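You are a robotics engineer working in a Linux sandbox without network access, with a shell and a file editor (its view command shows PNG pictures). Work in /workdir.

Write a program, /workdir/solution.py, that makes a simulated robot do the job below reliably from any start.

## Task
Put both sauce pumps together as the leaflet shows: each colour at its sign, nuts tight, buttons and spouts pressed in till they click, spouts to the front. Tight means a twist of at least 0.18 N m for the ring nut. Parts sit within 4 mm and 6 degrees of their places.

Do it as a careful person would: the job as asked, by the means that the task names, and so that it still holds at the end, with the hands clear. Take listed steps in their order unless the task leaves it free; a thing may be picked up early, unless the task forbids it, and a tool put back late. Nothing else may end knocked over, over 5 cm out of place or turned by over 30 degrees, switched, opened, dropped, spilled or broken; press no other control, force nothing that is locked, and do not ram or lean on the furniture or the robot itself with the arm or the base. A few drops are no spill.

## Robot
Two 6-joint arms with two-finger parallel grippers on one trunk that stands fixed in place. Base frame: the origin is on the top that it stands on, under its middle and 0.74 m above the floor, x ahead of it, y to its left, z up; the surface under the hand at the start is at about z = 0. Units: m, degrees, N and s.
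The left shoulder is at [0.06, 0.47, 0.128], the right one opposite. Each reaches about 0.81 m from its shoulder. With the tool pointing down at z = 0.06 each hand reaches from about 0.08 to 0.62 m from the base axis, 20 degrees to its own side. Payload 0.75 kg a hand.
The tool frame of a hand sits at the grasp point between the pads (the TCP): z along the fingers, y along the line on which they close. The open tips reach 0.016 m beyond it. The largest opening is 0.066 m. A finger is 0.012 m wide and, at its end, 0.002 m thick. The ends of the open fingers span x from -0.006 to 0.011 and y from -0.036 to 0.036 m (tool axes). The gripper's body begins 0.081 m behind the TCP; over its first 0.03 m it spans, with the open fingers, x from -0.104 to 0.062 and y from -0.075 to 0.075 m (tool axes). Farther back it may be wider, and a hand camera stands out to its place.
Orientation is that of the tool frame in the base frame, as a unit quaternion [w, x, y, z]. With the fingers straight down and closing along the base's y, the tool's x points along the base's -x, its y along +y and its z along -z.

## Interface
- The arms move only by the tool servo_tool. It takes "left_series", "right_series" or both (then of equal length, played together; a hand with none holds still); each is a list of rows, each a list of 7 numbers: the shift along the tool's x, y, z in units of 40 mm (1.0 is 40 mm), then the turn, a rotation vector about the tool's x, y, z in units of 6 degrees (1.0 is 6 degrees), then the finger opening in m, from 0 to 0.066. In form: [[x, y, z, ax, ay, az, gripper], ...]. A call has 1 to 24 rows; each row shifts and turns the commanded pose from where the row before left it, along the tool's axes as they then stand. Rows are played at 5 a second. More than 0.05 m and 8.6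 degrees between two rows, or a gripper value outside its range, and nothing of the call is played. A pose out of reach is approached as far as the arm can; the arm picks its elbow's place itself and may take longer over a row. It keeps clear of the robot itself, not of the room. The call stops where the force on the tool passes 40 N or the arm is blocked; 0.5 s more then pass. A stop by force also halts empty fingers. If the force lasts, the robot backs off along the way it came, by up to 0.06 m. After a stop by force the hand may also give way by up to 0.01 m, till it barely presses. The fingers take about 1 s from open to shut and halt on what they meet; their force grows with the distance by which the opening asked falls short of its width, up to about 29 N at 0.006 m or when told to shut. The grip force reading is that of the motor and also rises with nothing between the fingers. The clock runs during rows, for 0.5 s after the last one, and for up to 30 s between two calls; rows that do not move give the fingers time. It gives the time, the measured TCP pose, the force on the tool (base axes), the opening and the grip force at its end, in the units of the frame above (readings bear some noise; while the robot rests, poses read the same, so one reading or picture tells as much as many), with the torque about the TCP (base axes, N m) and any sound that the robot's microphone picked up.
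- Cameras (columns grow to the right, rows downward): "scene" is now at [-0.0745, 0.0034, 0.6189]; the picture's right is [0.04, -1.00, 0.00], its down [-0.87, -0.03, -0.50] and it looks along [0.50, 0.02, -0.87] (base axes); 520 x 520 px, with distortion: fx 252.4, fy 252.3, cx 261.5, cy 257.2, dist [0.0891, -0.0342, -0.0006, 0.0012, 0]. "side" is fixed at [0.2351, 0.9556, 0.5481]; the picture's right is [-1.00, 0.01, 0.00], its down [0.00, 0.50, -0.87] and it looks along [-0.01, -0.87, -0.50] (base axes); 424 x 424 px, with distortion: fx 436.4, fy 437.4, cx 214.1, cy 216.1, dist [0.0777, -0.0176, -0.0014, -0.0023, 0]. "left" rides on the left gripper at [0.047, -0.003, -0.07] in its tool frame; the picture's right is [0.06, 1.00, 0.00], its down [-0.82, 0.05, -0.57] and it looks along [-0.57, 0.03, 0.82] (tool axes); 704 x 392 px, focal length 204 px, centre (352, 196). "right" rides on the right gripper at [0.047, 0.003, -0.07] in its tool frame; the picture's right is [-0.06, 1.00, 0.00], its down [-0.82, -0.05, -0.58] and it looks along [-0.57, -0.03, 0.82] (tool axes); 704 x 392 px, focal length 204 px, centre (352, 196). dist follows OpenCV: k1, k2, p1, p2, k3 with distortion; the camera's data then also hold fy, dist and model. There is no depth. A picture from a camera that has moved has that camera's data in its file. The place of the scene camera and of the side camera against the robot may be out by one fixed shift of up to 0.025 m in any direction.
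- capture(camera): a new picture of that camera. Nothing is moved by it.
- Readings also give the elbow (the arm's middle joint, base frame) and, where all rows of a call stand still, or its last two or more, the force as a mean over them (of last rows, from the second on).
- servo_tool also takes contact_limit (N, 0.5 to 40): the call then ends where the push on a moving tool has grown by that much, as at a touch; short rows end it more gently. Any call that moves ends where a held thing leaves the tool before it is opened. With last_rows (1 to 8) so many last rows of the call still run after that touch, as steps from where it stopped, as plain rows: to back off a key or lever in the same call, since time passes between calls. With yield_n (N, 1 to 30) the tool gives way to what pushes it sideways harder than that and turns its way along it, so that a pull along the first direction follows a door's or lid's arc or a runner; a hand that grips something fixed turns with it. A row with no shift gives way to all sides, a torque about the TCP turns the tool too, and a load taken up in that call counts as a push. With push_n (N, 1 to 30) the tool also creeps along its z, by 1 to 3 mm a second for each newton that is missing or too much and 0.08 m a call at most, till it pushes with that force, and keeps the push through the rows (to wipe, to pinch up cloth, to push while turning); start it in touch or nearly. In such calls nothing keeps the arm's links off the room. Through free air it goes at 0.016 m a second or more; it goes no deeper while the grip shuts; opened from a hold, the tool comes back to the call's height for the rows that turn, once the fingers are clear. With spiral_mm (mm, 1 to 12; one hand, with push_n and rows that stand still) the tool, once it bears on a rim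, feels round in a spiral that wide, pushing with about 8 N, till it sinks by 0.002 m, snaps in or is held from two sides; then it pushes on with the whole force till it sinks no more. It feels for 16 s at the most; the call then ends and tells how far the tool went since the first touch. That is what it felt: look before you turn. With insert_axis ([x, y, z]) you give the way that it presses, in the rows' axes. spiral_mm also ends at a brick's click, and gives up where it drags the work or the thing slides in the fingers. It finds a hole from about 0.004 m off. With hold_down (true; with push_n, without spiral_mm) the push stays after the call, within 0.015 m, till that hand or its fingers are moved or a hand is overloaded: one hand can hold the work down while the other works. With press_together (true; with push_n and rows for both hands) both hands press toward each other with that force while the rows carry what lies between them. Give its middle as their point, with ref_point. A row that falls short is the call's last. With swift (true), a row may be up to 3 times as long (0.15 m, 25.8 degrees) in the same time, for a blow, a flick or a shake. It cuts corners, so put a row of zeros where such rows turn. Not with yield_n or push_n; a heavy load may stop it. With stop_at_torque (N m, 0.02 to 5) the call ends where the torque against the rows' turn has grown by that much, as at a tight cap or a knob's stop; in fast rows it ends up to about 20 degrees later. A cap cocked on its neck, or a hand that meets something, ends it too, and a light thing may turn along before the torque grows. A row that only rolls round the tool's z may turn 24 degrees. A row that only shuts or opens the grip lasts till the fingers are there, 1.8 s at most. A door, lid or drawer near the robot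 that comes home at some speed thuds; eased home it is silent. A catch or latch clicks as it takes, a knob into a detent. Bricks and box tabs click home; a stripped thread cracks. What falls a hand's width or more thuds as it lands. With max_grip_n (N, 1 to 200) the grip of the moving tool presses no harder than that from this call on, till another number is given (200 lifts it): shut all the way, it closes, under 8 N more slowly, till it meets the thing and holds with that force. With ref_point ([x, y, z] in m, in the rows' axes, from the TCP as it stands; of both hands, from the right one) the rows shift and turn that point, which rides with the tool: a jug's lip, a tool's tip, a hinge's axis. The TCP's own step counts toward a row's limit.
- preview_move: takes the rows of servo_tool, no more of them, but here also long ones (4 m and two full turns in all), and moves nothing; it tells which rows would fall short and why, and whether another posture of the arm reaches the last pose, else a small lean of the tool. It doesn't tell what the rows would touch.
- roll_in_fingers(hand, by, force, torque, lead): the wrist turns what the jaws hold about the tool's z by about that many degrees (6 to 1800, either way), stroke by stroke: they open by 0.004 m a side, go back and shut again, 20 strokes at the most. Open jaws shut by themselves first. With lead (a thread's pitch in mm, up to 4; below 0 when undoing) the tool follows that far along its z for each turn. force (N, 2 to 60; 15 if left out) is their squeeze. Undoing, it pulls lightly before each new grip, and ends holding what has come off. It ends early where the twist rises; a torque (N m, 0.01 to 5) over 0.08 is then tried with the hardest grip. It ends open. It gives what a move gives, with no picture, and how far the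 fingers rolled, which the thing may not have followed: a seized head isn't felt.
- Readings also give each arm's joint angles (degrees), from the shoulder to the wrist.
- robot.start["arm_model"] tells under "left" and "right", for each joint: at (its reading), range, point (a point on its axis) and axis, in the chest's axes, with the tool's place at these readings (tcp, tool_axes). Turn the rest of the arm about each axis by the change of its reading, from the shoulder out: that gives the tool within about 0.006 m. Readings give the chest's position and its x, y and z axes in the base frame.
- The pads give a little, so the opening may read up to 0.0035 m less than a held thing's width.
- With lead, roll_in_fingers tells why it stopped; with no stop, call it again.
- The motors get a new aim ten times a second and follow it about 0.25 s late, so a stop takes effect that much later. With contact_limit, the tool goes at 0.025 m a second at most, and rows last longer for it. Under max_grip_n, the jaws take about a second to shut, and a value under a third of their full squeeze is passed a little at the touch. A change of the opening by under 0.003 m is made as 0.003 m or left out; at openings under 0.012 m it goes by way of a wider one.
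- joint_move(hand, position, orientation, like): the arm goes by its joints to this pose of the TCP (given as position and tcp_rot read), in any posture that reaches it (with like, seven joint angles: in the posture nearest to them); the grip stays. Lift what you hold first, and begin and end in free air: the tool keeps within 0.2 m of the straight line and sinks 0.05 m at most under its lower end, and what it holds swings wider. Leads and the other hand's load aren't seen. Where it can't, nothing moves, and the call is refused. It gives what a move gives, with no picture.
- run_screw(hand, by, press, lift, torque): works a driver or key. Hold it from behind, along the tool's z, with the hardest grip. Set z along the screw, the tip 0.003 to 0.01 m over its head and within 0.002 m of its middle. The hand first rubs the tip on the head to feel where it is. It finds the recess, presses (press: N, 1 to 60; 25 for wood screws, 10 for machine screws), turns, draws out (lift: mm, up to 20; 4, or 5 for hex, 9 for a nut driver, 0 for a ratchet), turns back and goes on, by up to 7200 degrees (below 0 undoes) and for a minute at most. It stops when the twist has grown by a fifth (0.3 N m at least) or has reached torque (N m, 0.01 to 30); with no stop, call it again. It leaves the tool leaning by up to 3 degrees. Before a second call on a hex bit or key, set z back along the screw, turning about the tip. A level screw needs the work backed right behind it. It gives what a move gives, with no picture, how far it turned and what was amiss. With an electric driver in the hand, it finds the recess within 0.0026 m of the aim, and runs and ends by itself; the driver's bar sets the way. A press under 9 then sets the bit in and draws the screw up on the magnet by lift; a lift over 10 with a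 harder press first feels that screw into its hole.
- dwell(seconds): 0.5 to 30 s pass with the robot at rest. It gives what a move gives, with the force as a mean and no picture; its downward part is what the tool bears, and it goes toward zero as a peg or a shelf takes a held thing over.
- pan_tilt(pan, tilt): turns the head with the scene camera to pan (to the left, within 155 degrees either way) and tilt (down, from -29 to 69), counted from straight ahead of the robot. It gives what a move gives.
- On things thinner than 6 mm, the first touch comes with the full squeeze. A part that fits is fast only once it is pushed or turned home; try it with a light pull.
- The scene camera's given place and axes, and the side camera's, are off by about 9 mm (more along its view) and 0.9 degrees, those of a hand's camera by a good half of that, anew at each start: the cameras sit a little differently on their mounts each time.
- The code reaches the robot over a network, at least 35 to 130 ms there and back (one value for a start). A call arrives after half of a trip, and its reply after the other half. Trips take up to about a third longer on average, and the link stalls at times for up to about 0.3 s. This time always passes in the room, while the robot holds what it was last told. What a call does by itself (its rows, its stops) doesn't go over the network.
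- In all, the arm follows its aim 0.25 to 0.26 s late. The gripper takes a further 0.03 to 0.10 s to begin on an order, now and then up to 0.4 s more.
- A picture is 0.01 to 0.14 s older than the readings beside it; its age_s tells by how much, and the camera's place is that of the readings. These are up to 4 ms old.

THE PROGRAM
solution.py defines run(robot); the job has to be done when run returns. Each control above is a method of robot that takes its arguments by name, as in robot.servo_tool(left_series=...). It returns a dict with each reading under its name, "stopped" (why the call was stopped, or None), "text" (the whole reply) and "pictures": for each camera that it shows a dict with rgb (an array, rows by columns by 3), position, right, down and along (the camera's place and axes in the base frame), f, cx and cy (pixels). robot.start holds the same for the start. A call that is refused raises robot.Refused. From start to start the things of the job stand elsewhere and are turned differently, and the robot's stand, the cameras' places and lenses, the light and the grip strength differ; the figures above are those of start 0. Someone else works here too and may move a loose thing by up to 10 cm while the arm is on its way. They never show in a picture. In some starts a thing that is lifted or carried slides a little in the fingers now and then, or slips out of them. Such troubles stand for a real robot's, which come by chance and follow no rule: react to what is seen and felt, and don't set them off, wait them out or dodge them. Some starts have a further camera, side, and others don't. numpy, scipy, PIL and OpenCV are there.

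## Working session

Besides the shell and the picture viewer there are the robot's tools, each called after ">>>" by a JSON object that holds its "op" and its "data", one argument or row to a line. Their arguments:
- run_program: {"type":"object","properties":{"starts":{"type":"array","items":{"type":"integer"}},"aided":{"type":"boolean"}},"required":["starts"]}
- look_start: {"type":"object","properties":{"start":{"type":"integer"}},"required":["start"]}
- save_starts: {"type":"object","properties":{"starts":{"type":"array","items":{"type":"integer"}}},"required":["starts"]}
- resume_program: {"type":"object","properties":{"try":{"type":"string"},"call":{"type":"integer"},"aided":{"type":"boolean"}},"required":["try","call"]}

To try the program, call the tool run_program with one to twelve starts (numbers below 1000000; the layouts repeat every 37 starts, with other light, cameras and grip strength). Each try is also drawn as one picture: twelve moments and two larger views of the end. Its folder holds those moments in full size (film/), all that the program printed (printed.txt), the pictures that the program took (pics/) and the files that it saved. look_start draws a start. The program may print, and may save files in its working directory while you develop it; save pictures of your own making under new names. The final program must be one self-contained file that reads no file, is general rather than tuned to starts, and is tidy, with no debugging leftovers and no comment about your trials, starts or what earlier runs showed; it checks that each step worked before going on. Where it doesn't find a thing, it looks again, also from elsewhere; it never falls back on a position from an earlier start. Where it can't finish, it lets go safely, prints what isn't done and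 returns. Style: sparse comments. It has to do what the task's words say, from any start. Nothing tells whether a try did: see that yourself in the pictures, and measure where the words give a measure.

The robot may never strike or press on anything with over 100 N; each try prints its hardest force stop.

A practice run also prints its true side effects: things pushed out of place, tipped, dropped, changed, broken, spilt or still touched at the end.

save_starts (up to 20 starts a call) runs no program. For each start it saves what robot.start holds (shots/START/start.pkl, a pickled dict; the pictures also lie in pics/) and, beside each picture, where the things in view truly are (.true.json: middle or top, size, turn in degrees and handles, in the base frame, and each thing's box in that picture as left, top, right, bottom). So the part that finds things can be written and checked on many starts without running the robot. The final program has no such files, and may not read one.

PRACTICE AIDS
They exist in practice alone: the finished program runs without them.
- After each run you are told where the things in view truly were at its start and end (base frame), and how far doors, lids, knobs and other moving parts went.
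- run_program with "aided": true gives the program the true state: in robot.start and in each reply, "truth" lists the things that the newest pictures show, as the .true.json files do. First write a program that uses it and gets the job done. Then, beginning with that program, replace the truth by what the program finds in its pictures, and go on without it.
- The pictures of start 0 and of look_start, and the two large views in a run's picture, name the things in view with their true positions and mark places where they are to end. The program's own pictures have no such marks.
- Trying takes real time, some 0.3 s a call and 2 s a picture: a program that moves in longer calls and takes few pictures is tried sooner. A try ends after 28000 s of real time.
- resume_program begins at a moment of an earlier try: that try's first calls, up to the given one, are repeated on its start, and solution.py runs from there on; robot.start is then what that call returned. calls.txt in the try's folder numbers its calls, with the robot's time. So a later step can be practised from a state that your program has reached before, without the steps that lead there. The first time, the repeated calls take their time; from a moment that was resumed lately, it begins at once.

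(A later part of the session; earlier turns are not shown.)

```bash
cd /workdir; cat src/e_parts.py
```

```text
# ---------------------------------------------------------------- shapes (given in mm)

def circle(n):
    a = (np.arange(n) + 0.5) * 2 * np.pi / n
    return np.c_[np.cos(a), np.sin(a), 0 * a]


def spaced(a, b, step):
    n = max(int(norm(np.subtract(b, a)) / step), 1)
    return a + np.subtract(b, a) * (np.arange(n)[:, None] + 0.5) / n


class Block:
    """A box or a cylinder that the arms keep clear of."""

    def __init__(self, middle, half, R=np.eye(3)):
        self.middle, self.half, self.R = np.array(middle, float), np.array(half, float), R

    def distance(self, points):
        d = np.abs((points - self.middle) @ self.R)
        if len(self.half) == 2:
            d = np.stack([np.hypot(d[..., 0], d[..., 1]), d[..., 2]], -1)
        d = d - self.half
        return norm(np.maximum(d, 0), axis=-1) + np.minimum(d.max(-1), 0)


def post(x, y, radius, top, bottom=0.0):
    return Block([x, y, (top + bottom) / 2], [radius, (top - bottom) / 2])


class Solid:
    """A body of revolution; its profile runs from the bottom's middle outward, up, and into the bore."""
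    round = True

    def __init__(self, profile):
        self.r, self.z = np.array(profile, float).T / 1000
        self.normals = unit(np.c_[np.diff(self.z), -np.diff(self.r)])
        self.radius, self.bottom, self.height = self.r.max(), self.z.min(), self.z.max()
        self.outside = slice(0, self.z.argmax() + 1)
        corners = np.c_[self.r, self.z][self.outside]
        rings = np.vstack([corners, *(spaced(a, b, 0.012) for a, b in zip(corners, corners[1:]) if b[1] - a[1] > 0.02)])
        self.cloud = np.vstack([circle(12) * r + z * UP for r, z in rings if r])
        self.blocks = [post(0, 0, self.r[k:k + 2].max(), self.z[k + 1], self.z[k])
                       for k in range(self.outside.stop - 1) if self.z[k + 1] > self.z[k]]

    def hides(self, points, eye):
        r, z = self.r[self.outside] - 0.0004, self.z[self.outside]
        ray = eye - points
        t = (z - points[:, 2:]) / (ray[:, 2:] + 1e-12)
        through = norm(points[:, None, :2] + t[..., None] * ray[:, None, :2], axis=2) < r
        nearest = points + ray * np.clip(-dot(points[:, :2], ray[:, :2]) / (dot(ray[:, :2], ray[:, :2]) + 1e-12), 0, 1)[:, None]
        girth = np.minimum(*(np.interp(nearest[:, 2] + margin, z, r, 0, 0) for margin in (-0.0003, 0.0003)))
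        hidden = (through & (t > 0.001) & (t < 1)).any(1) | (norm(nearest[:, :2], axis=1) < girth)
        at_mouth = np.maximum(norm(points[:, :2], axis=1), norm(points[:, :2] + t[:, -1:] * ray[:, :2], axis=1))
        return hidden & (at_mouth >= self.r[-1])

    def edges(self, eye):
        """Points and directions of the creases and outlines that show from eye."""
        found, far, bearing = [], norm(eye[:2]), np.arctan2(eye[1], eye[0])
        for k in range(1, len(self.r) - 1):
            r, z, (a, b) = self.r[k], self.z[k], self.normals[k - 1:k + 1]
            out = circle(int(8 + r * 1300))
            facing = np.c_[out @ eye - r, np.full(len(out), eye[2] - z)] @ np.c_[a, b] > 0
            out = out[facing.any(1) if a[0] * b[1] > a[1] * b[0] else facing.all(1)]
            found.append((out * r + z * UP, np.cross(UP, out), k < self.outside.stop))
            if k + 1 < self.outside.stop and b[0] > 0.5 and self.z[k + 1] - z > 0.003:
                cos = (r - b[1] * (eye[2] - z) / b[0]) / (far + 1e-9)
                for angle in bearing + np.array([-1, 1]) * np.arccos(cos) if abs(cos) < 1 else ():
                    out = np.array([np.cos(angle), np.sin(angle), 0])
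                    ends = out * r + z * UP, out * self.r[k + 1] + self.z[k + 1] * UP
                    line = spaced(*ends, 0.003)
                    found.append((line, 0 * line + unit(ends[1] - ends[0]), True))
        points, along = (np.vstack([f[i] for f in found]) for i in (0, 1))
        shown = ~(np.concatenate([np.full(len(f[0]), f[2]) for f in found]) & self.hides(points, eye))
        return points[shown], along[shown]


class Spout:
    """A bent tube on a collar, with its origin at the end of the plug below the collar and its mouth toward +x."""
    round, radius, bottom = False, 0.005, 0.0
    LINE = np.array([(u, 0, z) for u, z in [(0, 24), (0, 50), (4, 60), (13, 67), (58, 68), (68, 62), (75, 43)]]) / 1000
    COLLAR = Solid([(0, 13.5), (9, 13.5), (9, 23.6), (0, 23.6)])

    def __init__(self):
        pieces = list(zip(self.LINE, self.LINE[1:]))
        self.spine = np.vstack([spaced(a, b, 0.003) for a, b in pieces])
        self.along = unit(ndimage.gaussian_filter1d(np.gradient(self.spine, axis=0), 0.8, 0, mode='nearest'))
        self.cloud = np.vstack([np.zeros(3), self.COLLAR.cloud, *(self.spine[::2] + d * self.radius for d in (*circle(4), UP, -UP))])
        self.blocks = [Block((a + b) / 2, [self.radius, norm(b - a) / 2 + 0.002], swing(UP, unit(b - a))) for a, b in pieces]
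        self.blocks.append(post(0, 0, 0.009, 0.024))

    def hides(self, points, eye):
        ray, to = unit(eye - points)[:, None], self.spine - points[:, None]
        return ((norm(np.cross(to, ray), axis=2) < 0.85 * self.radius) & (dot(to, ray) > self.radius)).any(1)

    def edges(self, eye):
        aside = np.cross(self.along, unit(eye - self.spine))
        keep, ring = norm(aside, axis=1) > 0.3, circle(36)
        points = np.vstack([(self.spine + sign * self.radius * unit(aside))[keep] for sign in (-1, 1)] + [ring * 0.009 + 0.0236 * UP])
        shown = ~self.hides(points, eye)
        return points[shown], np.vstack([self.along[keep], self.along[keep], np.cross(UP, ring)])[shown]


class Stand:
    """Origin on the top plate's middle; x runs from the red sign to the yellow one, the front is at -y."""
    round = False
    HALF, HEIGHT = np.array([0.127, 0.072]), 0.1257
    NECKS = {'red': np.array([-0.06, 0.015, 0]), 'yellow': np.array([0.06, 0.015, 0])}
    TO_SOCKET = np.array([0, -0.057, 0])
    NECK = Solid([(0, 0), (20.5, 0), (20.5, 15.3), (18, 15.3), (16.2, 13.3), (16.2, 0)])
    SOCKET = Solid([(0, 0), (11, 0), (11, 13.3), (7.5, 13.3), (5.5, 11.3), (5.5, 0)])
    blocks = [Block([0, 0, -HEIGHT / 2], [*HALF, HEIGHT / 2]), *(post(x, 0.015, 0.0215, 0.0153) for x in (-0.06, 0.06)),
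              *(post(x, -0.042, 0.011, 0.0133) for x in (-0.06, 0.06))]

    def hides(self, points, eye):
        low, high = np.r_[-self.HALF, -self.HEIGHT], np.r_[self.HALF, -0.001]
        a, b = ((corner - points) / (eye - points + 1e-12) for corner in (low, high))
        return np.maximum(np.minimum(a, b).max(1), 0) < np.minimum(np.maximum(a, b).min(1), 1)

    def edges(self, eye):
        found = []
        for neck in self.NECKS.values():
            out = circle(60)
            out = out[~self.NECK.hides(out * 0.04, eye - neck)]
            found.append((neck + out * 0.04, np.cross(UP, out)))
            for solid, at in ((self.NECK, neck), (self.SOCKET, neck + self.TO_SOCKET)):
                points, along = solid.edges(eye - at)
                found.append((at + points[points[:, 2] > 0.011], along[points[:, 2] > 0.011]))
        return tuple(np.vstack([f[i] for f in found]) for i in (0, 1))


class Tray:
    HALF, FLOOR, RIM = 0.12, 0.008, 0.013
    blocks = [Block(rz(a) @ [0.1175, 0, 0.0065], [0.0025, 0.12, 0.0065], rz(a)) for a in rad([0, 90, 180, 270])]
    blocks.append(Block([0, 0, 0], [HALF, HALF, FLOOR - 0.002]))

    def edges(self, eye):
        side = spaced([self.HALF, -self.HALF, 0], [self.HALF, self.HALF, 0], 0.008)
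        sides = [rz(a) for a in rad([0, 90, 180, 270])]
        return (np.vstack([side @ R.T + UP * (0.003 if eye @ R[:, 0] > self.HALF else self.RIM) for R in sides]),
                np.vstack([0 * side + R[:, 1] for R in sides]))


class Kind:
    """A sort of part: its shape, its finish, points inside it that show the finish, and whether it may lie."""

    def __init__(self, name, shape, finish, marrow, may_lie=False):
        self.name, self.shape, self.finish, self.may_lie = name, shape, finish, may_lie
        self.marrow = np.array(marrow, float) / 1000
        self.core, self.sort = self.marrow[0], name.split()[-1]

    def stances(self, lying):
        """Ways to rest: the part's axes, and the height of its core over the floor."""
        if not lying:
            return [(rz(a), self.core[2] - self.shape.bottom) for a in rad([0] if self.shape.round else np.arange(0, 360, 8))]
        tip = np.pi / 2 + (rad(8.8) if 'plunger' in self.name else 0)
        lift = -((self.shape.cloud - self.core) @ ry(tip).T)[:, 2].min()
        return [(rz(a) @ ry(tip), lift) for a in rad(np.arange(0, 360, 12))]


def axial(*heights):
    return [(0, 0, z) for z in heights]


PLUNGER = Solid([(0, 0), (13, 0), (13, 12), (5, 12), (5, 64), (0, 64)])
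BUTTON = Solid([(0, 0), (12, 0), (12, 12), (19, 12), (19, 24), (15, 28), (0, 28)])
KINDS = {kind.name: kind for kind in [
    Kind('barrel', Solid([(0, 0), (14, 0), (16, 2), (16, 80), (19, 80), (19, 92), (13.8, 92), (13.4, 80)]),
         'chrome', [(0, 0, 91), *(circle(6) * 16 + 91 * UP)], True),
    Kind('ball', Solid([(0, -8), (4, -7), (7, -4), (8, 0), (7, 4), (4, 7), (0, 8)]), 'shine', axial(0)),
    Kind('spring', Solid([(0, 0), (13, 0), (13, 50), (10.6, 50), (10.6, 0)]), 'chrome', axial(25, 10, 40), True),
    Kind('nut', Solid([(0, 0), (26, 0), (26, 28), (5.8, 28), (5.8, 26)]), 'black', axial(27)),
    Kind('spout', Spout(), 'chrome', [(35, 0, 67.5), (0, 0, 45), (13, 0, 67), (58, 0, 68), (72, 0, 52)]),
    *(Kind(f'{colour} plunger', PLUNGER, colour, axial(6, 25, 40, 55), True) for colour in Stand.NECKS),
    *(Kind(f'{colour} button', BUTTON, colour, [(0, 0, 20), (11, 0, 20), (-11, 0, 20), (0, 11, 20), (0, -11, 20)])
      for colour in Stand.NECKS)]}


class Thing:
    """A shape at a place."""

    def __init__(self, shape, p, R, kind=None):
        self.shape, self.p, self.R, self.kind = shape, np.array(p, float), R, kind
        self.score = 0.0

    def at(self, local):
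        return self.p + np.asarray(local) @ self.R.T

    def copy(self, shift=0.0):
        return Thing(self.shape, self.p + shift, self.R, self.kind)

    def seen_from(self, p, R):
        return Thing(self.shape, (self.p - p) @ R, R.T @ self.R, self.kind)

    def carried_to(self, p, R):
        return Thing(self.shape, p + R @ self.p, R @ self.R, self.kind)

    def turned(self, D, pivot):
        return Thing(self.shape, pivot + D @ (self.p - pivot), D @ self.R, self.kind)

    @property
    def blocks(self):
        return [Block(self.at(b.middle), b.half, self.R @ b.R) for b in self.shape.blocks]

    def hides(self, points, eye):
        return self.shape.hides((points - self.p) @ self.R, (eye - self.p) @ self.R)

    def edges(self, view, blockers):
        """Edge points in the room, and their directions in the picture."""
        points, along = self.shape.edges((view.C - self.p) @ self.R)
        points = self.at(points)
        shown = view.shows(points, blockers)
        points, along = points[shown], along[shown] @ self.R.T
        return points, unit(view.project(points + 1e-4 * along) - view.project(points))


# ---------------------------------------------------------------- finding things

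FLOORS = (0.0, 0.008)
STAND_IN_SIGHT = 0.22
# How far a fit may shift and turn a part: on the table, seen from afar and from close by; in the fingers.
LOOSE = np.r_[0.004, 0.004, 0.003, rad([1.5, 1.5, 8])]
STANDING = np.r_[0.002, 0.002, 0.0004, rad([0.5, 0.5, 3])]
HELD = np.r_[0.0005, 0.0007, 0.0007, rad([0.5, 1, 1.5])]


def doubled(direction):
    """The doubled angle of the normal to an edge that runs this way."""
    x, y = direction[..., 0], direction[..., 1]
    return np.stack([y * y - x * x, -2 * x * y], -1)


def watching(views, point, blockers, most=9):
    views = [v for v in views if norm(v.C - point) < 0.6 and v.shows(point[None], blockers)[0]]
    return sorted(views, key=lambda v: norm(v.C - point))[:most]


def edge_score(thing, views, blockers, shifts=np.zeros((1, 3))):
    """How well the thing's edges match the pictures at each of these shifts, from 0 to 1."""
    total, count = np.zeros(len(shifts)), 40
    for v in views:
        points, along = thing.edges(v, blockers)
        total += dot(v.read('lines', points + shifts[:, None]), doubled(along)).sum(1)
        count += len(points)
    return total / count


def ranked(values, first, last):
    return np.sort(values.reshape(len(values), -1), 1)[:, first:last].mean(1)


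def ball_score(middles, views):
    """How much a ball at each of these places would stand out by its gleam and its reflections."""
    total = 0
    for v in views:
        rings = np.array([1.5, 3, 4.5, 6, 8, 10, 13])[:, None, None] / 1000 * circle(12) @ swing(UP, unit(middles[0] - v.C)).T
        white, texture = (v.read(name, middles[:, None, None] + rings) for name in ('white', 'texture'))
        gleam = white[:, :3].mean((1, 2)) - ranked(white[:, 4], 3, 12)
        glint = ranked(white[:, :4], -6, None) - ranked(white[:, 5:], -6, -3)
        busy = ranked(texture[:, 1:4], 0, 27) - ranked(texture[:, 6], 4, 11)
        total += np.clip(np.c_[gleam / 4, glint / 4, busy / 2.5], -1, 1) @ [0.4, 0.35, 0.25]
    return total / (len(views) + 1)


def coil_score(spring, view, shifts):
    """How well the spring's outline parts a busy patch of the picture from calm surroundings, at each shift."""
    points = spring.at(np.vstack([circle(36) * 0.0125 + z * UP for z in (0.0007, 0.0493)]))
    corners = points[cv2.convexHull(np.float32(view.project(points)), returnPoints=False)[:, 0]]
    outline = np.vstack([spaced(a, b, 0.002) for a, b in zip(corners, np.roll(corners, 1, 0))])
    uv = view.project(outline)
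    out = unit(np.roll(uv, 1, 0) - np.roll(uv, -1, 0))[:, ::-1] * [-1, 1]
    out *= np.sign(dot(out, uv - uv.mean(0)))[:, None]
    uv = view.project(outline + shifts[:, None])
    busy = [np.minimum(pick(view.maps['texture'], uv + k * out) / 3.5, 1) for k in (-5, -1, 4, 7)]
    return (np.minimum(*busy[:2]) - np.mean(busy[2:], 0)).mean(1)


def close_score(thing, view, blockers, shifts=np.zeros((1, 3))):
    """How well a part suits a close picture at each of these shifts."""
    if thing.kind.name == 'ball':
        return ball_score(thing.p + shifts, [view])
    return coil_score(thing, view, shifts) if thing.kind.name == 'spring' else edge_score(thing, [view], blockers, shifts)


def finish_score(thing, views, blockers):
    points = thing.at(thing.kind.marrow)
    values = np.concatenate([v.read(thing.kind.finish, points)[v.shows(points, blockers)] for v in views])
    return values.sum() / 255 / (len(values) + 1)


def fit(thing, views, blockers, spread, capture=(0.002, 0.001, 0.0005, 0.0005), frame=np.eye(3), pivot=None):
    """Moves the thing onto the edges in the pictures. spread: how far it may shift and turn about the frame's axes."""
    p0, R0, x = thing.p, thing.R, np.zeros(6)
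    pivot = thing.at(thing.kind.core if thing.kind else np.zeros(3)) if pivot is None else pivot
    for reach in capture:
        J, miss, weight = [np.zeros((0, 6))], [[]], [[]]
        for v in views:
            points, along = thing.edges(v, blockers)
            if len(points) < 4:
                continue
            normal = along[:, ::-1] * [-1, 1]
            sigma = max(reach * v.f / norm(pivot - v.C), 0.8)
            steps = np.arange(-np.ceil(2.5 * sigma), np.ceil(2.5 * sigma) + 0.1, 0.5)
            uv = v.project(points)[:, None] + steps[:, None] * normal[:, None]
            edges = pick(v.maps['edges'], uv)
            strength = np.sqrt(np.maximum(dot(edges, doubled(along)[:, None]), 0) * norm(edges, axis=2))
            left, middle, right = strength[:, :-2], strength[:, 1:-1], strength[:, 2:]
            appeal = (middle > left) * (middle >= right) * pick(v.free, uv[:, 1:-1]) * middle / (middle + 3)
            appeal = appeal * np.exp(-0.5 * (steps[1:-1] / sigma) ** 2)
            best = np.arange(len(points)), appeal.argmax(1)
            a, b, c = left[best], middle[best], right[best]
            offset = steps[1:-1][best[1]] + 0.25 * (c - a) / np.maximum(2 * b - a - c, 1e-6)
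            P = (points - v.C) @ v.R
            by_point = v.f / P[:, 2:] * np.c_[normal, -dot(normal, P[:, :2]) / P[:, 2]] @ v.R.T
            J.append(np.c_[by_point @ frame, np.cross(points - pivot - frame @ x[:3], by_point) @ frame] / sigma)
            miss.append(np.clip(offset, -9 * sigma, 9 * sigma) / sigma)
            weight.append((appeal[best] > 0) * (b / (b + 1.5)) ** 2)
        J, miss, weight, step = np.vstack(J), np.concatenate(miss), np.concatenate(weight), np.zeros(6)
        prior = 1 / np.asarray(spread) ** 2
        for scale in (1.5, 1.0, 0.6, 0.6):
            w = weight / (1 + ((miss - J @ step) / scale) ** 2) ** 2
            step = np.linalg.solve(J.T @ (w[:, None] * J) + np.diag(prior), J.T @ (w * miss) - prior * x)
        x = x + step
        D = turn(frame @ x[3:])
        thing.p, thing.R = pivot + frame @ x[:3] + D @ (p0 - pivot), D @ R0


def polished(thing, view, blockers, spread, frame=np.eye(3), pivot=None):
    """The thing fitted to a close picture, with its score."""
    thing = thing.copy()
    if thing.kind.name in ('ball', 'spring'):
        shifts = grid(*np.linspace(-1, 1, 7) * np.minimum(spread[:3, None], 0.0015)).reshape(-1, 3) @ frame.T
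        scores = close_score(thing, view, blockers, shifts)
        thing.p += shifts[scores > scores.max() - 0.03].mean(0)
    else:
        fit(thing, [view], blockers, spread, (0.0015, 0.001, 0.0005, 0.0003), frame, pivot)
    thing.score = close_score(thing, view, blockers)[0]
    return thing


def displaced(a, b):
    return norm(a.at(a.kind.core) - b.at(b.kind.core)) > 0.0045 or between(a.R[:, 2], b.R[:, 2]) > 4.5


def in_fingers(sat, view, pad, across, rise=0.001):
    """Where a held part is now that sat in the fingers in these ways: it may have slid down or swung about the pads."""
    down = unit(across * across[2] - UP)
    frame = np.c_[np.cross(across, down), across, down]
    shifts = grid([-0.001, 0, 0.001], [0], np.arange(-rise, 0.024, 0.001)).reshape(-1, 3)
    guesses, per_metre, per_degree = [], *{'spring': (3, 0.012), 'spout': (8, 0.008)}.get(sat[0].kind.name, (2, 0.004))
    for angle in np.arange(-36, 37, 3):
        swung = sat[0].turned(turn(across * rad(angle)), pad)
        doubt = np.abs(shifts) @ [15, 0, per_metre] + per_degree * abs(angle)
        scores = close_score(swung, view, [], shifts @ frame.T) - doubt
        guesses.append((scores.max(), doubt[scores.argmax()], swung.copy(frame @ shifts[scores.argmax()])))
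    stays = [polished(thing, view, [], HELD * [1, 1, 0.1, 1, 1, 1], frame, pad) for thing in sat]
    best = max(stays, key=lambda stay: stay.score)
    bar = best.score + 0.03
    for _, doubt, guess in sorted(guesses, key=lambda guess: -guess[0])[:3]:
        guess = polished(guess, view, [], HELD, frame, pad)
        if guess.score - doubt > bar and all(displaced(guess, stay) for stay in stays):
            best, bar = guess, guess.score - doubt
    return best


def grid(xs, ys, zs):
    return np.stack(np.meshgrid(xs, ys, zs, indexing='ij'), -1)


def flat_shifts(reach):
    return grid(*[np.arange(-reach, reach + 1e-4, 0.0015)] * 2, [0]).reshape(-1, 3)


def finish_map(views, finish, points, blockers):
    """How much of a finish the pictures agree on at these points, and how many of them show each point."""
    flat = points.reshape(-1, 3)
    total, count = np.zeros((2, len(flat)))
    for v in views:
        near = np.flatnonzero(norm(flat - v.C, axis=1) < 0.55)
        near = near[v.shows(flat[near], blockers)]
        total[near] += v.read(finish, flat[near]) / 255
        count[near] += 1
    return (total / (count + 0.7)).reshape(points.shape[:-1]), count.reshape(points.shape[:-1])


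def find_stand(views):
    points = grid(np.arange(0.03, 0.55, 0.004), np.arange(-0.4, 0.4, 0.004), [Stand.HEIGHT])[:, :, 0]
    radius = np.hypot(*np.mgrid[-13:14, -13:14]) * 0.004
    ring, beyond = (radius > 0.026) & (radius < 0.038), (radius > 0.043) & (radius < 0.052) | (radius < 0.014)
    best = {}
    for colour in Stand.NECKS:
        match = cv2.filter2D(finish_map(views, colour, points, [])[0], -1, ring / ring.sum() - beyond / beyond.sum())
        peaks = match == ndimage.maximum_filter(match, 9)
        best[colour] = sorted(zip(match[peaks], map(tuple, points[peaks])), reverse=True)[:5]
    pairs = [(min(a, b), np.array(red), np.array(yellow)) for a, red in best['red'] for b, yellow in best['yellow']
             if abs(norm(np.subtract(red, yellow)) - 0.12) < 0.012]
    score, red, yellow = max(pairs, key=lambda pair: pair[0], default=(0, 0, 0))
    if score < STAND_IN_SIGHT:
        raise Trouble('the stand is not in sight')
    R = rz(np.arctan2(*(yellow - red)[1::-1]))
    stand = Thing(Stand(), red - R @ Stand.NECKS['red'], R)
    fit(stand, [v for v in views if v.C[2] > 0.2], [], [0.005] * 3 + [0.005, 0.005, 0.05], (0.003, 0.002, 0.001, 0.0005, 0.0005))
    stand.score = score
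    return stand


def settle(kind, seed, views, blockers, floor, lying):
    """The best way for a part to rest with its core near the seed."""
    span = np.arange(-0.009, 0.01, 0.002 if kind.name == 'ball' else 0.003)
    lengthwise = np.arange(-0.024, 0.025, 0.003) if lying or not kind.shape.round else span
    tried = []
    for R, height in kind.stances(lying):
        heading = R[:, 2 if lying else 0]
        shifts = grid(lengthwise, span, FLOORS).reshape(-1, 3) @ rz(np.arctan2(heading[1], heading[0])).T
        thing = Thing(kind.shape, np.r_[seed[:2], floor + height] - R @ kind.core, R, kind)
        tried.append(shifted(thing, views if kind.name == 'ball' else views[:5], blockers, shifts))
    return max(tried, key=lambda thing: thing.score * (0.1 + finish_score(thing, views, blockers)))


def refine(thing, views, blockers):
    kind = thing.kind
    if kind.name == 'ball':
        shifts = grid(*[np.arange(-0.002, 0.0021, 0.0005)] * 2, [-0.001, 0, 0.001]).reshape(-1, 3)
        scores = ball_score(thing.at(kind.core) + shifts, views)
        thing.p, thing.score = thing.p + shifts[scores > scores.max() - 0.03].mean(0), scores.max()
    else:
        fit(thing, views, blockers, LOOSE)
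        thing.score = edge_score(thing, views, blockers)[0]
        thing.score *= np.sqrt(finish_score(thing, views, blockers))


def shifted(thing, views, blockers, shifts):
    """The thing at that one of the shifts where it suits the pictures best."""
    scores = ball_score(thing.p + shifts, views) if thing.kind is KINDS['ball'] else edge_score(thing, views, blockers, shifts)
    best = thing.copy(shifts[scores.argmax()])
    best.score = scores.max()
    return best


def reconsidered(thing, views, blockers):
    """The best of a long part's places, as it may have been fitted end for end, or somewhat along itself."""
    middle = thing.at((thing.shape.cloud.min(0) + thing.shape.cloud.max(0)) / 2)
    heading = thing.R[:, 2 if thing.shape.round else 0]
    shifts = grid(np.arange(-0.012, 0.0121, 0.0015), *[[-0.0015, 0, 0.0015]] * 2).reshape(-1, 3) @ rz(np.arctan2(heading[1], heading[0])).T
    guesses = [shifted(thing.turned(rz(angle), middle), views, blockers, shifts) for angle in rad([-3, 3, 177, 183])]
    for guess in guesses:
        refine(guess, views, blockers)
    return max([thing] + guesses, key=lambda guess: guess.score)


def search(kind, views, blockers, taken, area, floor, lying, tries):
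    """Likely places of a part within area (x from, to, y from, to) and outside the taken blocks, the best first."""
    height = floor + kind.stances(lying)[0][1]
    points = grid(np.arange(*area[:2], 0.004), np.arange(*area[2:], 0.004), height + np.array(FLOORS))
    share = finish_map(views, kind.finish, points, blockers)[0].max(2)
    size = {'ball': 0.8, 'nut': 0.5, 'barrel': 3.5}.get(kind.name, 1.5)
    share = blur(share, size) - 0.8 * blur(share, 1.5 * size + 2)
    peaks = (share == ndimage.maximum_filter(share, 5)) & (share > 0.02)
    seeds = points[:, :, 1][peaks][np.argsort(-share[peaks])]
    found = []
    for seed in seeds[gap(seeds, taken) > 0.002][:tries]:
        near = watching(views, seed, blockers)
        if near:
            found.append(settle(kind, seed, near, blockers, floor, lying))
            refine(found[-1], near, blockers)
            if found[-1].score > 0.15 and (lying or not kind.shape.round):
                found[-1] = reconsidered(found[-1], near, blockers)
            found[-1].rank = len(found)
    found = [thing for thing in found if gap(thing.at(kind.marrow), taken).min() > 0.002]
    return sorted(found, key=lambda thing: -thing.score)


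def gap(points, blocks):
    return np.min([b.distance(points) for b in blocks] + [np.ones(points.shape[:-1])], 0)
```

```bash
cd /workdir; cat src/f_room.py src/g_arm.py
```

```text
# ---------------------------------------------------------------- the room

TABLE = (0.02, 0.62, -0.68, 0.68)
WANTED = {'red button': 1, 'yellow button': 1, 'red plunger': 1, 'yellow plunger': 1, 'nut': 2, 'barrel': 2,
          'spout': 2, 'spring': 2, 'ball': 2}
SURE = {'red button': 0.48, 'yellow button': 0.48, 'spout': 0.36, 'spring': 0.22, 'ball': 0.4}


def sure(thing):
    return thing.score > SURE.get(thing.kind.name, 0.31)


def find_trays(views, blockers, floor):
    points = grid(np.arange(0.05, 0.6, 0.004), np.arange(-0.66, 0.66, 0.004), [floor + 0.008])[:, :, 0]
    wood, count = finish_map(views, 'wood', points, blockers)
    bare = np.where(count > 0, 0.5 - wood, 0)
    cells, matches = np.moveaxis(np.mgrid[-46:47, -46:47], 0, -1) * 0.004, []
    yaws = rad(np.arange(-45, 45, 3))
    for yaw in yaws:
        out = np.abs(cells @ rz(yaw)[:2, :2]).max(-1) - Tray.HALF
        inner, outer = (out < 0) & (out > -0.02), (out > 0) & (out < 0.02)
        matches.append(cv2.filter2D(bare, -1, inner / inner.sum() - outer / outer.sum(), borderType=cv2.BORDER_CONSTANT))
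    matches, trays = np.array(matches), []
    for _ in range(2):
        k, i, j = np.unravel_index(matches.argmax(), matches.shape)
        if matches[k, i, j] > 0.25:
            trays.append(Thing(Tray(), [*points[i, j, :2], floor], rz(yaws[k])))
            fit(trays[-1], views, blockers, [0.004, 0.004, 1e-4, 1e-3, 1e-3, 0.03])
        matches[:, norm(points - points[i, j], axis=2) < 0.24] = 0
    return trays


def find_walls(views, blockers, floor):
    """The table stands in a corner: its far edge and its right edge are at the walls."""
    walls = []
    for axis, sign, ways, across in ((0, 1, np.arange(0.56, 0.9, 0.004), np.arange(-0.5, -0.2, 0.01)),
                                     (1, -1, np.arange(0.52, 0.9, 0.004), np.arange(0.22, 0.58, 0.01))):
        points = np.moveaxis(grid(*[sign * ways, across][::1 - 2 * axis], [floor])[:, :, 0], axis, 0)
        wood = np.percentile(finish_map(views, 'wood', points, blockers)[0], 75, axis=1) > 0.3
        edge = ways[np.argmin(np.r_[wood[:-1], False])]
        walls.append(Block(np.eye(3)[axis] * sign * (edge + 2), [2, 2, 2]))
    return walls + [Block(walls[0].middle + [-0.09, 0, 2.22], [2, 2, 2])]


def find_leaflet(points):
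    """The leaflet is the leaning plane that holds most of the points that were seen."""
    points, tip, best = points[(points[:, 2] > 0.02) & (points[:, 2] < 0.27) & (points[:, 0] > 0.33)], rad(35), []
    for yaw in rad(np.arange(-50, 50, 0.5)):
        R = rz(yaw) @ ry(tip)
        depth = points @ R[:, 0]
        counts, bins = np.histogram(depth, np.arange(0, 0.7, 0.003))
        best.append((counts.max(), bins[counts.argmax()] + 0.0015, yaw))
    count, depth, yaw = max(best)
    if count < 40:
        return []
    R = rz(yaw) @ ry(tip)
    across = np.sort((points @ R[:, 1])[np.abs(points @ R[:, 0] - depth) < 0.003])
    low, high = max(np.split(across, np.flatnonzero(np.diff(across) > 0.045) + 1), key=len)[[1, -2]]
    foot = depth * np.tan(tip)
    return [Block(R @ [depth + 0.1, (low + high) / 2, foot + 0.11], [0.1, (high - low) / 2 + 0.03, 0.22], R)]


def find_cloth(views, blockers, floor):
    levels = floor + np.arange(0.015, 0.14, 0.02)
    points = grid(np.arange(0.3, 0.64, 0.008), np.arange(-0.5, 0.3, 0.008), levels)
    solid = finish_map(views, 'yellow', points, blockers)[0] > 0.55
    heap = ndimage.binary_opening(ndimage.binary_closing(solid[..., 0], iterations=2), iterations=3)
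    top = ndimage.maximum_filter((solid * levels).max(2), 3) + 0.015
    inner = ndimage.binary_erosion(heap)[::3, ::3]
    return [post(x, y, 0.018, z) for (x, y, _), z in zip(points[::3, ::3, 0][inner], top[::3, ::3][inner])]


class Room:
    """What is known of the things on the table."""

    def __init__(self, views, points):
        self.stand = find_stand(views)
        self.surveyed_stand, self.floor = self.stand.copy(), self.stand.p[2] - Stand.HEIGHT
        self.trays = find_trays(views, [self.stand], self.floor)
        self.walls = find_walls(views, [self.stand], self.floor)
        self.fixed = [Block([0, 0, self.floor - 1.002], [2, 2, 1]), *self.walls, *find_leaflet(points), *find_cloth(views, [self.stand], self.floor),
                      post(0, 0, 0.06, 0.04), post(-0.02, 0, 0.045, 0.7),
                      *(post(*shoulder(side)[:2], *size) for side in (1, -1) for size in ((0.115, 0.04), (0.075, 0.16)))]
        self.loose, self.fitted, self.holders = [], [], []
        self.find_parts(views)

    def find_parts(self, views):
        self.loose = []
        for name in WANTED:
            self.look_for(KINDS[name], views, TABLE)
        self.holders += [post(*t.p[:2], 0.012, self.floor + 0.03) for t in self.loose if t.kind.name == 'spout']

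    def move_stand(self, new):
        """What sits in the stand goes along with it."""
        for thing in self.fitted + [t for t in self.loose if t.p[2] > self.stand.p[2] - 0.02]:
            moved = thing.seen_from(self.stand.p, self.stand.R).carried_to(new.p, new.R)
            thing.p, thing.R = moved.p, moved.R
        self.stand.p, self.stand.R, self.stand.score = new.p, new.R, new.score

    def find_stand_again(self, views):
        guesses = [self.surveyed_stand.copy()]
        with contextlib.suppress(Trouble):
            guesses.append(find_stand(views))
        for guess in guesses:
            blockers = [t.seen_from(self.stand.p, self.stand.R).carried_to(guess.p, guess.R) for t in self.fitted]
            near = watching(views, guess.p + 0.02 * UP, [])
            fit(guess, near, blockers, [0.003, 0.003, 0.001, 1e-5, 1e-5, 0.02])
            guess.score = edge_score(guess, near, blockers)[0]
        self.surveyed_stand = max(guesses, key=lambda guess: guess.score)
        self.move_stand(self.surveyed_stand)

    def blocks(self, without=None):
        things = [self.stand, *self.trays, *self.loose, *self.fitted]
        return self.fixed + self.holders + [b for t in things if t is not without for b in t.blocks]

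    def blockers(self, without=None, solid=('barrel', 'nut')):
        return [self.stand] + [t for t in self.loose + self.fitted if t is not without and t.kind.name in solid]

    def floor_at(self, points):
        inside = [(np.abs((points - t.p) @ t.R)[..., :2] < Tray.HALF).all(-1) for t in self.trays]
        return self.floor + Tray.FLOOR * np.any(inside + [points[..., 0] > 9], 0)

    def missing(self, kind):
        return WANTED[kind.name] - sum(t.kind is kind for t in self.loose + self.fitted)

    def look_for(self, kind, views, area):
        """Adds the parts of this kind that are missing and show in the views. Returns doubtful places."""
        doubts = []
        for lying, tries in ((False, 6), (True, 8), (False, 30)):
            if self.missing(kind) > 0 and (kind.may_lie or not lying):
                taken = self.fixed + [b for t in [self.stand] + self.loose for b in t.blocks]
                taken += [post(*t.p[:2], 0.014, 0.03) for t in self.loose if t.kind.name == 'spout']
                for thing in search(kind, views, self.blockers(), taken, area, self.floor, lying, tries):
                    apart = gap(thing.at(kind.marrow), [b for t in self.loose for b in t.blocks]).min() > 0.002
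                    if apart:
                        (self.loose if sure(thing) and self.missing(kind) > 0 else doubts).append(thing)
        self.doubts = getattr(self, 'doubts', []) + doubts
        return sorted(doubts, key=lambda thing: -thing.score)


# ---------------------------------------------------------------- arms

def finger_spheres():
    """x, distance outward from the pad, z and radius, in mm."""
    spheres = [(x, 18, -66, 16) for x in (-13, 3, 19)]
    for z in (15, 11, 7, 2, -4, -11, -19, -28, -39, -51):
        t = (16 - z) / 54
        r, low, high = 1.5 + 8.5 * t, -2.5 - 19 * t, 10 + 16 * t
        spheres += [(x, 1 + 14.5 * t, z, r) for x in np.linspace(low + r, high - r, 3)]
    return np.array(spheres) / 1000


FINGER_SPHERES = finger_spheres()
BODY_SPHERES = np.array([*((x, y, -88, 19) for x in (-11, 11) for y in np.linspace(-66, 66, 7)), (50, 0, -84, 17),
                         (32, 0, -100, 18), (-88, -12, -122, 30), (-88, 12, -122, 30), (-52, 0, -122, 28),
                         (0, 0, -125, 42), (0, 0, -160, 42), (0, 0, -200, 50)]) / 1000
PAD = np.array([0.0035, 0.0, 0.010])
FRICTION_LAG = rad([0.15, 0.6, 0.45, 0.2, 0.25, 0.2])
RELUCTANCE = np.array([0.2, 1.0, 1.0, 0.05, 0.05, 0.1])
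REST = rad([15, -25, 90, 0, 110, 0])


def eased(rows):
    """Shares of a way for about so many rows, with shorter ones at both ends."""
    steps = np.r_[0.5, np.ones(int(np.ceil(max(rows - 1.3, 0)))), 0.5, 0.3] if rows > 1 else np.ones(1)
    return np.cumsum(steps) / steps.sum()


def clearances(middles, radii, blocks):
    """The gap between each set of spheres and each block, up to 0.05 m."""
    gaps = np.full((len(middles), len(blocks)), 0.05)
    low, high = middles.min((0, 1)), middles.max((0, 1))
    groups = np.array_split(np.arange(len(radii)), max(len(radii) // 24, 1))
    centres = np.stack([middles[:, g].mean(1) for g in groups], 1)
    reach = np.stack([(norm(middles[:, g] - centres[:, i, None], axis=2) + radii[g]).max(1) for i, g in enumerate(groups)], 1)
    for k, block in enumerate(blocks):
        near = block.distance(centres) - reach < 0.03
        for i in np.flatnonzero(near.any(0)):
            rows, g = np.flatnonzero(near[:, i]), groups[i]
            gaps[rows, k] = np.minimum(gaps[rows, k], (block.distance(middles[rows[:, None], g]) - radii[g]).min(1))
    return gaps


class Arm:
    """One arm, moved in true coordinates; the joints' sag and friction are allowed for."""

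    def __init__(self, rig, name):
        self.rig, self.name, self.side = rig, name, SIDE[name]
        self.errors = np.zeros(15)
        self.opening, self.held, self.grasped = OPEN, None, None
        self.aim, self.rows = None, 0

    def reading(self, key):
        return np.array(self.rig.reply[f'{self.name}_{key}'], float)

    def told_pose(self):
        return self.reading('position'), Rotation.from_quat(np.roll(self.reading('tcp_rot'), -1)).as_matrix()

    def told_joints(self):
        """The joint readings, sharpened by the finer reading of the TCP."""
        q = rad(self.reading('joint angles')[[0, 1, 3, 4, 5, 6]])
        (p, R), (p0, R0) = self.told_pose(), forward(self.side, q)[:2]
        J = self.jacobian(q, np.zeros(3))
        A = np.vstack([J[:3] * 8, J[3:], np.eye(6)])
        return q + np.linalg.lstsq(A, np.r_[(p - p0) * 8, turn_of(R @ R0.T), np.zeros(6)], rcond=None)[0]

    def jacobian(self, q, point):
        p, R = forward(self.side, q + 1e-6 * np.eye(7, 6))[:2]
        p = p + R @ point
        return np.c_[p[:6] - p[6], turn_of(R[:6] @ R[6].T)].T / 1e-6

    @property
    def q(self):
        return self.told_joints() + self.errors[:6]

    def pose_at(self, q):
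        p, R = forward(self.side, q)[:2]
        return p + self.errors[12:], R

    @property
    def pose(self):
        return self.pose_at(self.q)

    def at(self, point):
        p, R = self.pose
        return p + R @ point

    @property
    def width(self):
        return float(self.reading('grip_width'))

    def solve(self, p, R, slack=0.0):
        return inverse(self.side, p - self.errors[12:], R, slack)

    def spheres(self, q, opening, load=None):
        """Middles and radii of spheres that cover the arm, and the points of a load, at many joint positions."""
        p, R, elbow, wrist = forward(self.side, q)
        fingers = FINGER_SPHERES + [0, opening / 2, 0, 0]
        hand = np.vstack([fingers, fingers * [1, -1, 1, 1], BODY_SPHERES])
        if load is not None:
            hand = np.vstack([np.c_[load, np.full(len(load), 0.001)], hand])
        along = np.linspace(0.2, 1, 5)[:, None]
        middles = np.hstack([p[:, None] + hand[:, :3] @ np.swapaxes(R, 1, 2), wrist[:, None] + along * (elbow - wrist)[:, None]])
        return middles + self.errors[12:], np.r_[hand[:, 3], 0.045, 0.045, 0.045, 0.045, 0.055]

    def blocks(self, q):
        p, R, elbow, wrist = forward(self.side, q)
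        return [Block(p + R @ [-0.02, 0, -0.11], [0.09, 0.085, 0.13], R),
                Block((elbow + wrist) / 2, [0.045, 0.19], swing(UP, unit(wrist - elbow)))]

    def command(self, q, way):
        """What the motors have to be told to bring the joints to q, moving the given ways."""
        upper, fore, hand = np.sin([q[1] + 0.196, q[1] + q[2], q[1] + q[2] + q[4]])
        sag = rad([0, 1.05 * upper + 0.76 * fore + 0.3 * hand - 0.15, 0.42 * fore + 0.3 * hand, 0, 0, 0])
        return q - self.errors[:6] - sag + way * (FRICTION_LAG + [0, 0.45, 0.3, 0, 0, 0] * np.abs(sag))

    def anchor(self):
        """Makes the commanded pose known again, as is needed after a stop or after many rows. For free air only."""
        q = self.command(self.q, 0)
        p, R = forward(self.side, q)[:2]
        self.rig.call('joint_move', hand=self.name, position=p.tolist(), like=np.insert(deg(q), 2, 0).tolist(),
                      orientation=np.roll(Rotation.from_matrix(R).as_quat(), 1).tolist())
        self.aim, self.rows = (p, R), 0

    def servo(self, rows, **options):
        return self.rig.call('servo_tool', **{self.name + '_series': rows}, **options)['stopped']

    def play(self, commands, **options):
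        rows = []
        for q in commands:
            (p0, R0), (p1, R1) = self.aim, forward(self.side, q)[:2]
            w = turn_of(R0.T @ R1)
            n = int(max(norm(p1 - p0) / 0.048, norm(w) / rad(8.4))) + 1
            for k in range(n):
                shift = (R0 @ turn(w * k / n)).T @ (p1 - p0) / n
                rows.append([*(shift / 0.04).tolist(), *(deg(w) / n / 6).tolist(), float(self.opening)])
            self.aim = p1, R1
        self.rows += len(rows)
        for i in range(0, len(rows), 24):
            stopped = self.servo(rows[i:i + 24], **options)
            if stopped:
                self.aim, self.rows = self.told_pose(), np.inf
                return stopped
        return None

    def follow(self, path, way=0, **options):
        """Moves through joint positions, one a row, and comes to rest with the joints unloaded."""
        commands = []
        for q, step in zip(path, np.diff(np.vstack([self.q, path]), axis=0)):
            way = np.where(np.abs(step) > rad(0.03), np.sign(step), way)
            commands.append(self.command(q, way))
        return self.play(commands + [commands[-1]] * 2 + [self.command(path[-1], 0)], **options)

    def sweep(self, corners, speed=0.04):
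        """A path through these joint positions, easing in and out."""
        corners = np.vstack([self.q, corners])
        fine = np.vstack([corners[0], *(np.linspace(a, b, 9)[1:] for a, b in zip(corners, corners[1:]))])
        p, R = forward(self.side, fine)[:2]
        turned = norm(turn_of(R[1:] @ np.swapaxes(R[:-1], 1, 2)), axis=1)
        rows = np.r_[0, np.cumsum(np.maximum(norm(np.diff(p, axis=0), axis=1), turned / 3.3) + 1e-9)] / speed
        return np.array([np.interp(eased(rows[-1]) * rows[-1], rows, joint) for joint in fine.T]).T

    def line(self, p, R, speed=0.012):
        p0, R0 = self.pose
        w = turn_of(R @ R0.T)
        s = eased(max(norm(p - p0) / speed, norm(w) / (speed * 4)))[:, None]
        path = self.solve(p0 + (p - p0) * s, turn(w * s) @ R0, rad(3))
        if np.isnan(path).any() or np.abs(np.diff(np.vstack([self.q, path]), axis=0)).max() > 0.5:
            raise NoWay('out of reach')
        return path

    def glide(self, p, R, speed=0.012, **options):
        return self.follow(self.line(p, R, speed), **options)

    def raised(self, q, rise):
        """Joint positions with the hand raised by the shoulder alone, which keeps its aim better than a straight move."""
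        reach = norm((forward(self.side, q)[0] - shoulder(self.side))[..., :2], axis=-1, keepdims=True)
        return q - np.eye(6)[1] * rise / reach

    def steered(self, q, point, goal):
        """Joint positions near q that put a point of the tool at goal, with the elbow and the turntable left as they are."""
        q, joints = q.copy(), [1, 3, 4]
        for _ in range(3):
            p, R = self.pose_at(q)
            q[joints] += np.linalg.solve(self.jacobian(q, point)[:3, joints], goal - p - R @ point)
        return q

    def steer(self, point, goal, speed=0.003):
        """A short straight move of a point of the tool."""
        q, start = self.q, self.at(point)
        return self.follow([self.steered(q, point, start + share * (goal - start)) for share in eased(norm(goal - start) / speed)])

    def lift(self, rise):
        p, R = self.pose
        try:
            path = self.line(p + rise * UP, R)
        except NoWay:
            path = self.raised(self.q, rise * eased(rise / 0.012)[:, None])
        self.follow(path)

    def hone(self, point, goal, R, within, rise=0.002):
        """Brings a point of the tool onto goal by small steps, mostly of the light joints."""
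        if self.rows == np.inf:
            self.anchor()
        for tries in range(11):
            q, (p, now) = self.q, self.pose
            miss, patience = goal - p - now @ point, 1 + 0.1 * tries
            if tries == 10 or norm(miss[:2]) < within * patience and abs(miss[2]) < rise * patience:
                return miss
            far, high = norm(miss[:2]) > 0.004, abs(miss[2]) > rise * patience
            joints = np.array([1, far or high, far, 1, 1, 1])
            care = np.r_[1, 1, 1 if far or high else 0.02, [0.03 if far else 0.004] * 3]
            A = np.vstack([self.jacobian(q, point) * care[:, None] * joints,
                           np.diag(RELUCTANCE) * (0.01 if far else [0.3, 0.01, 1, 0.3, 0.3, 0.3])])
            self.follow([q + np.linalg.lstsq(A, np.r_[np.r_[miss, turn_of(R @ now.T)] * care, np.zeros(6)], rcond=None)[0]])

    def roll(self, goal, pivot, sink=0.0, step=rad(8), **options):
        """Turns the last joint as far as in goal while the pads stay on an upright axis through pivot."""
        q, shares = self.q, np.linspace(0, 1, int(abs(goal - self.q)[5] / step) + 2)[1:]
        path = [self.steered(q + (goal - q) * s, PAD, pivot - sink * s * UP) for s in shares]
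        return self.follow(path, np.eye(6)[1] * (sink > 0), **options)

    def grip(self, opening, force=200):
        self.opening = opening
        self.servo([[0.0] * 6 + [float(opening)]] * 2, max_grip_n=force)

    def look(self):
        picture = self.rig.call('capture', camera=self.name)['pictures'][self.name]
        return View(picture, self.side, self.told_joints(), self.width, self.errors)

    def route(self, goal, blocks):
        """Corners of a clear way through joint space."""
        start, dice = self.q, np.random.default_rng(0)
        load, gape = self.held and self.held.at(self.held.shape.cloud), max(self.opening, self.width)
        ends = clearances(*self.spheres(np.array([start, goal]), gape, load), blocks).min(0)
        shares, best = np.linspace(0, 1, 9)[1:, None], None
        for spread in (0, 0.5, 1, 1, 2, 2):
            n = 24 if spread else 1
            corners = start + (goal - start) * np.sort(dice.choice([0, 0.1, 0.5, 0.9, 1], (n, 2, 1)), 1)
            corners += spread * rad(dice.normal([0, -10, -4, 0, 6, 0], [5, 6, 9, 8, 9, 4], (n, 1, 6)) * dice.uniform(0.3, 1.3, (n, 2, 1)))
            corners = np.clip(corners, JOINT_LOW, JOINT_HIGH) if spread else start + (goal - start) * np.array([[[1], [2]]]) / 3
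            stops = np.hstack([np.tile(start, (n, 1, 1)), corners, np.tile(goal, (n, 1, 1))])
            steps = np.diff(stops, axis=1)
            path = (stops[:, :-1, None] + steps[:, :, None] * shares).reshape(-1, 6)
            gaps = clearances(*self.spheres(path, gape, load), blocks).reshape(n, -1, len(blocks))
            lack = np.maximum(np.minimum(ends - 0.002, 0.025) - gaps, 0).max((1, 2))
            cost = norm(steps * [1, 1, 1, 0.3, 0.4, 0.2], axis=2).sum(1) + 100 * lack
            k = cost.argmin()
            if best is None or cost[k] < best[0]:
                best = cost[k], lack[k], stops[k, 1:], (gaps[k] - np.minimum(ends - 0.003, 0.004)).min()
            if best[1] < 0.003:
                break
        if best[3] < 0:
            raise NoWay('no clear way')
        return best[2]

    def travel(self, goal, blocks):
        if self.rows > 100:
            self.anchor()
        if self.follow(self.sweep(self.route(goal, blocks), 0.03 if self.held else 0.04)):
            raise Trouble('the arm was stopped on its way')


class Rig:
    def __init__(self, robot):
        self.robot, self.reply = robot, robot.start
        self.arms = [Arm(self, name) for name in SIDE]
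        self.clicks = 0

    def call(self, tool, **arguments):
        try:
            reply = getattr(self.robot, tool)(**arguments)
        except self.robot.Refused as refusal:
            raise Trouble(f'{tool} was refused: {refusal}') from None
        self.clicks += any(sound in str(reply.get('heard')) for sound in ('snap', 'click'))
        if 'clock' in reply:
            self.reply = reply
        return reply


# x, y, z of the TCP, then yaw, pitch and lean of the left hand; the right one mirrors them.
SURVEY = [(0.30, 0.20, 0.30, -10, 15, 0), (0.44, 0.15, 0.25, -65, 5, 12), (0.37, 0.12, 0.25, -50, 10, 12),
          (0.25, 0.07, 0.25, -25, 10, -12), (0.15, 0.16, 0.25, -85, -5, 0), (0.19, 0.24, 0.25, -150, -5, 0),
          (0.13, 0.19, 0.22, -10, 0, 4), (0.25, 0.16, 0.22, -70, 35, 15),
          (0.30, 0.25, 0.26, -115, 0, -10), (0.28, 0.30, 0.21, -50, -15, 0), (0.39, 0.27, 0.23, 15, -5, -18),
          (0.37, 0.33, 0.22, -25, 30, -15), (0.41, 0.41, 0.25, -20, 0, -5), (0.38, 0.41, 0.24, 50, 5, 0),
          (0.32, 0.38, 0.27, 85, -5, 10), (0.20, 0.29, 0.23, 35, 0, -10), (0.29, 0.43, 0.25, 15, -10, 0)]


def survey_joints(side, dice=None):
    places = np.array(SURVEY)
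    if dice:
        places += dice.uniform(-1, 1, places.shape) * [0.03, 0.03, 0.01, 20, 8, 8] + [0, 0, 0.01, 0, 0, 0]
    return [inverse(side, np.array([x, side * y, z]), hand_down(side * yaw, pitch, side * lean)) for x, y, z, yaw, pitch, lean in places]
```

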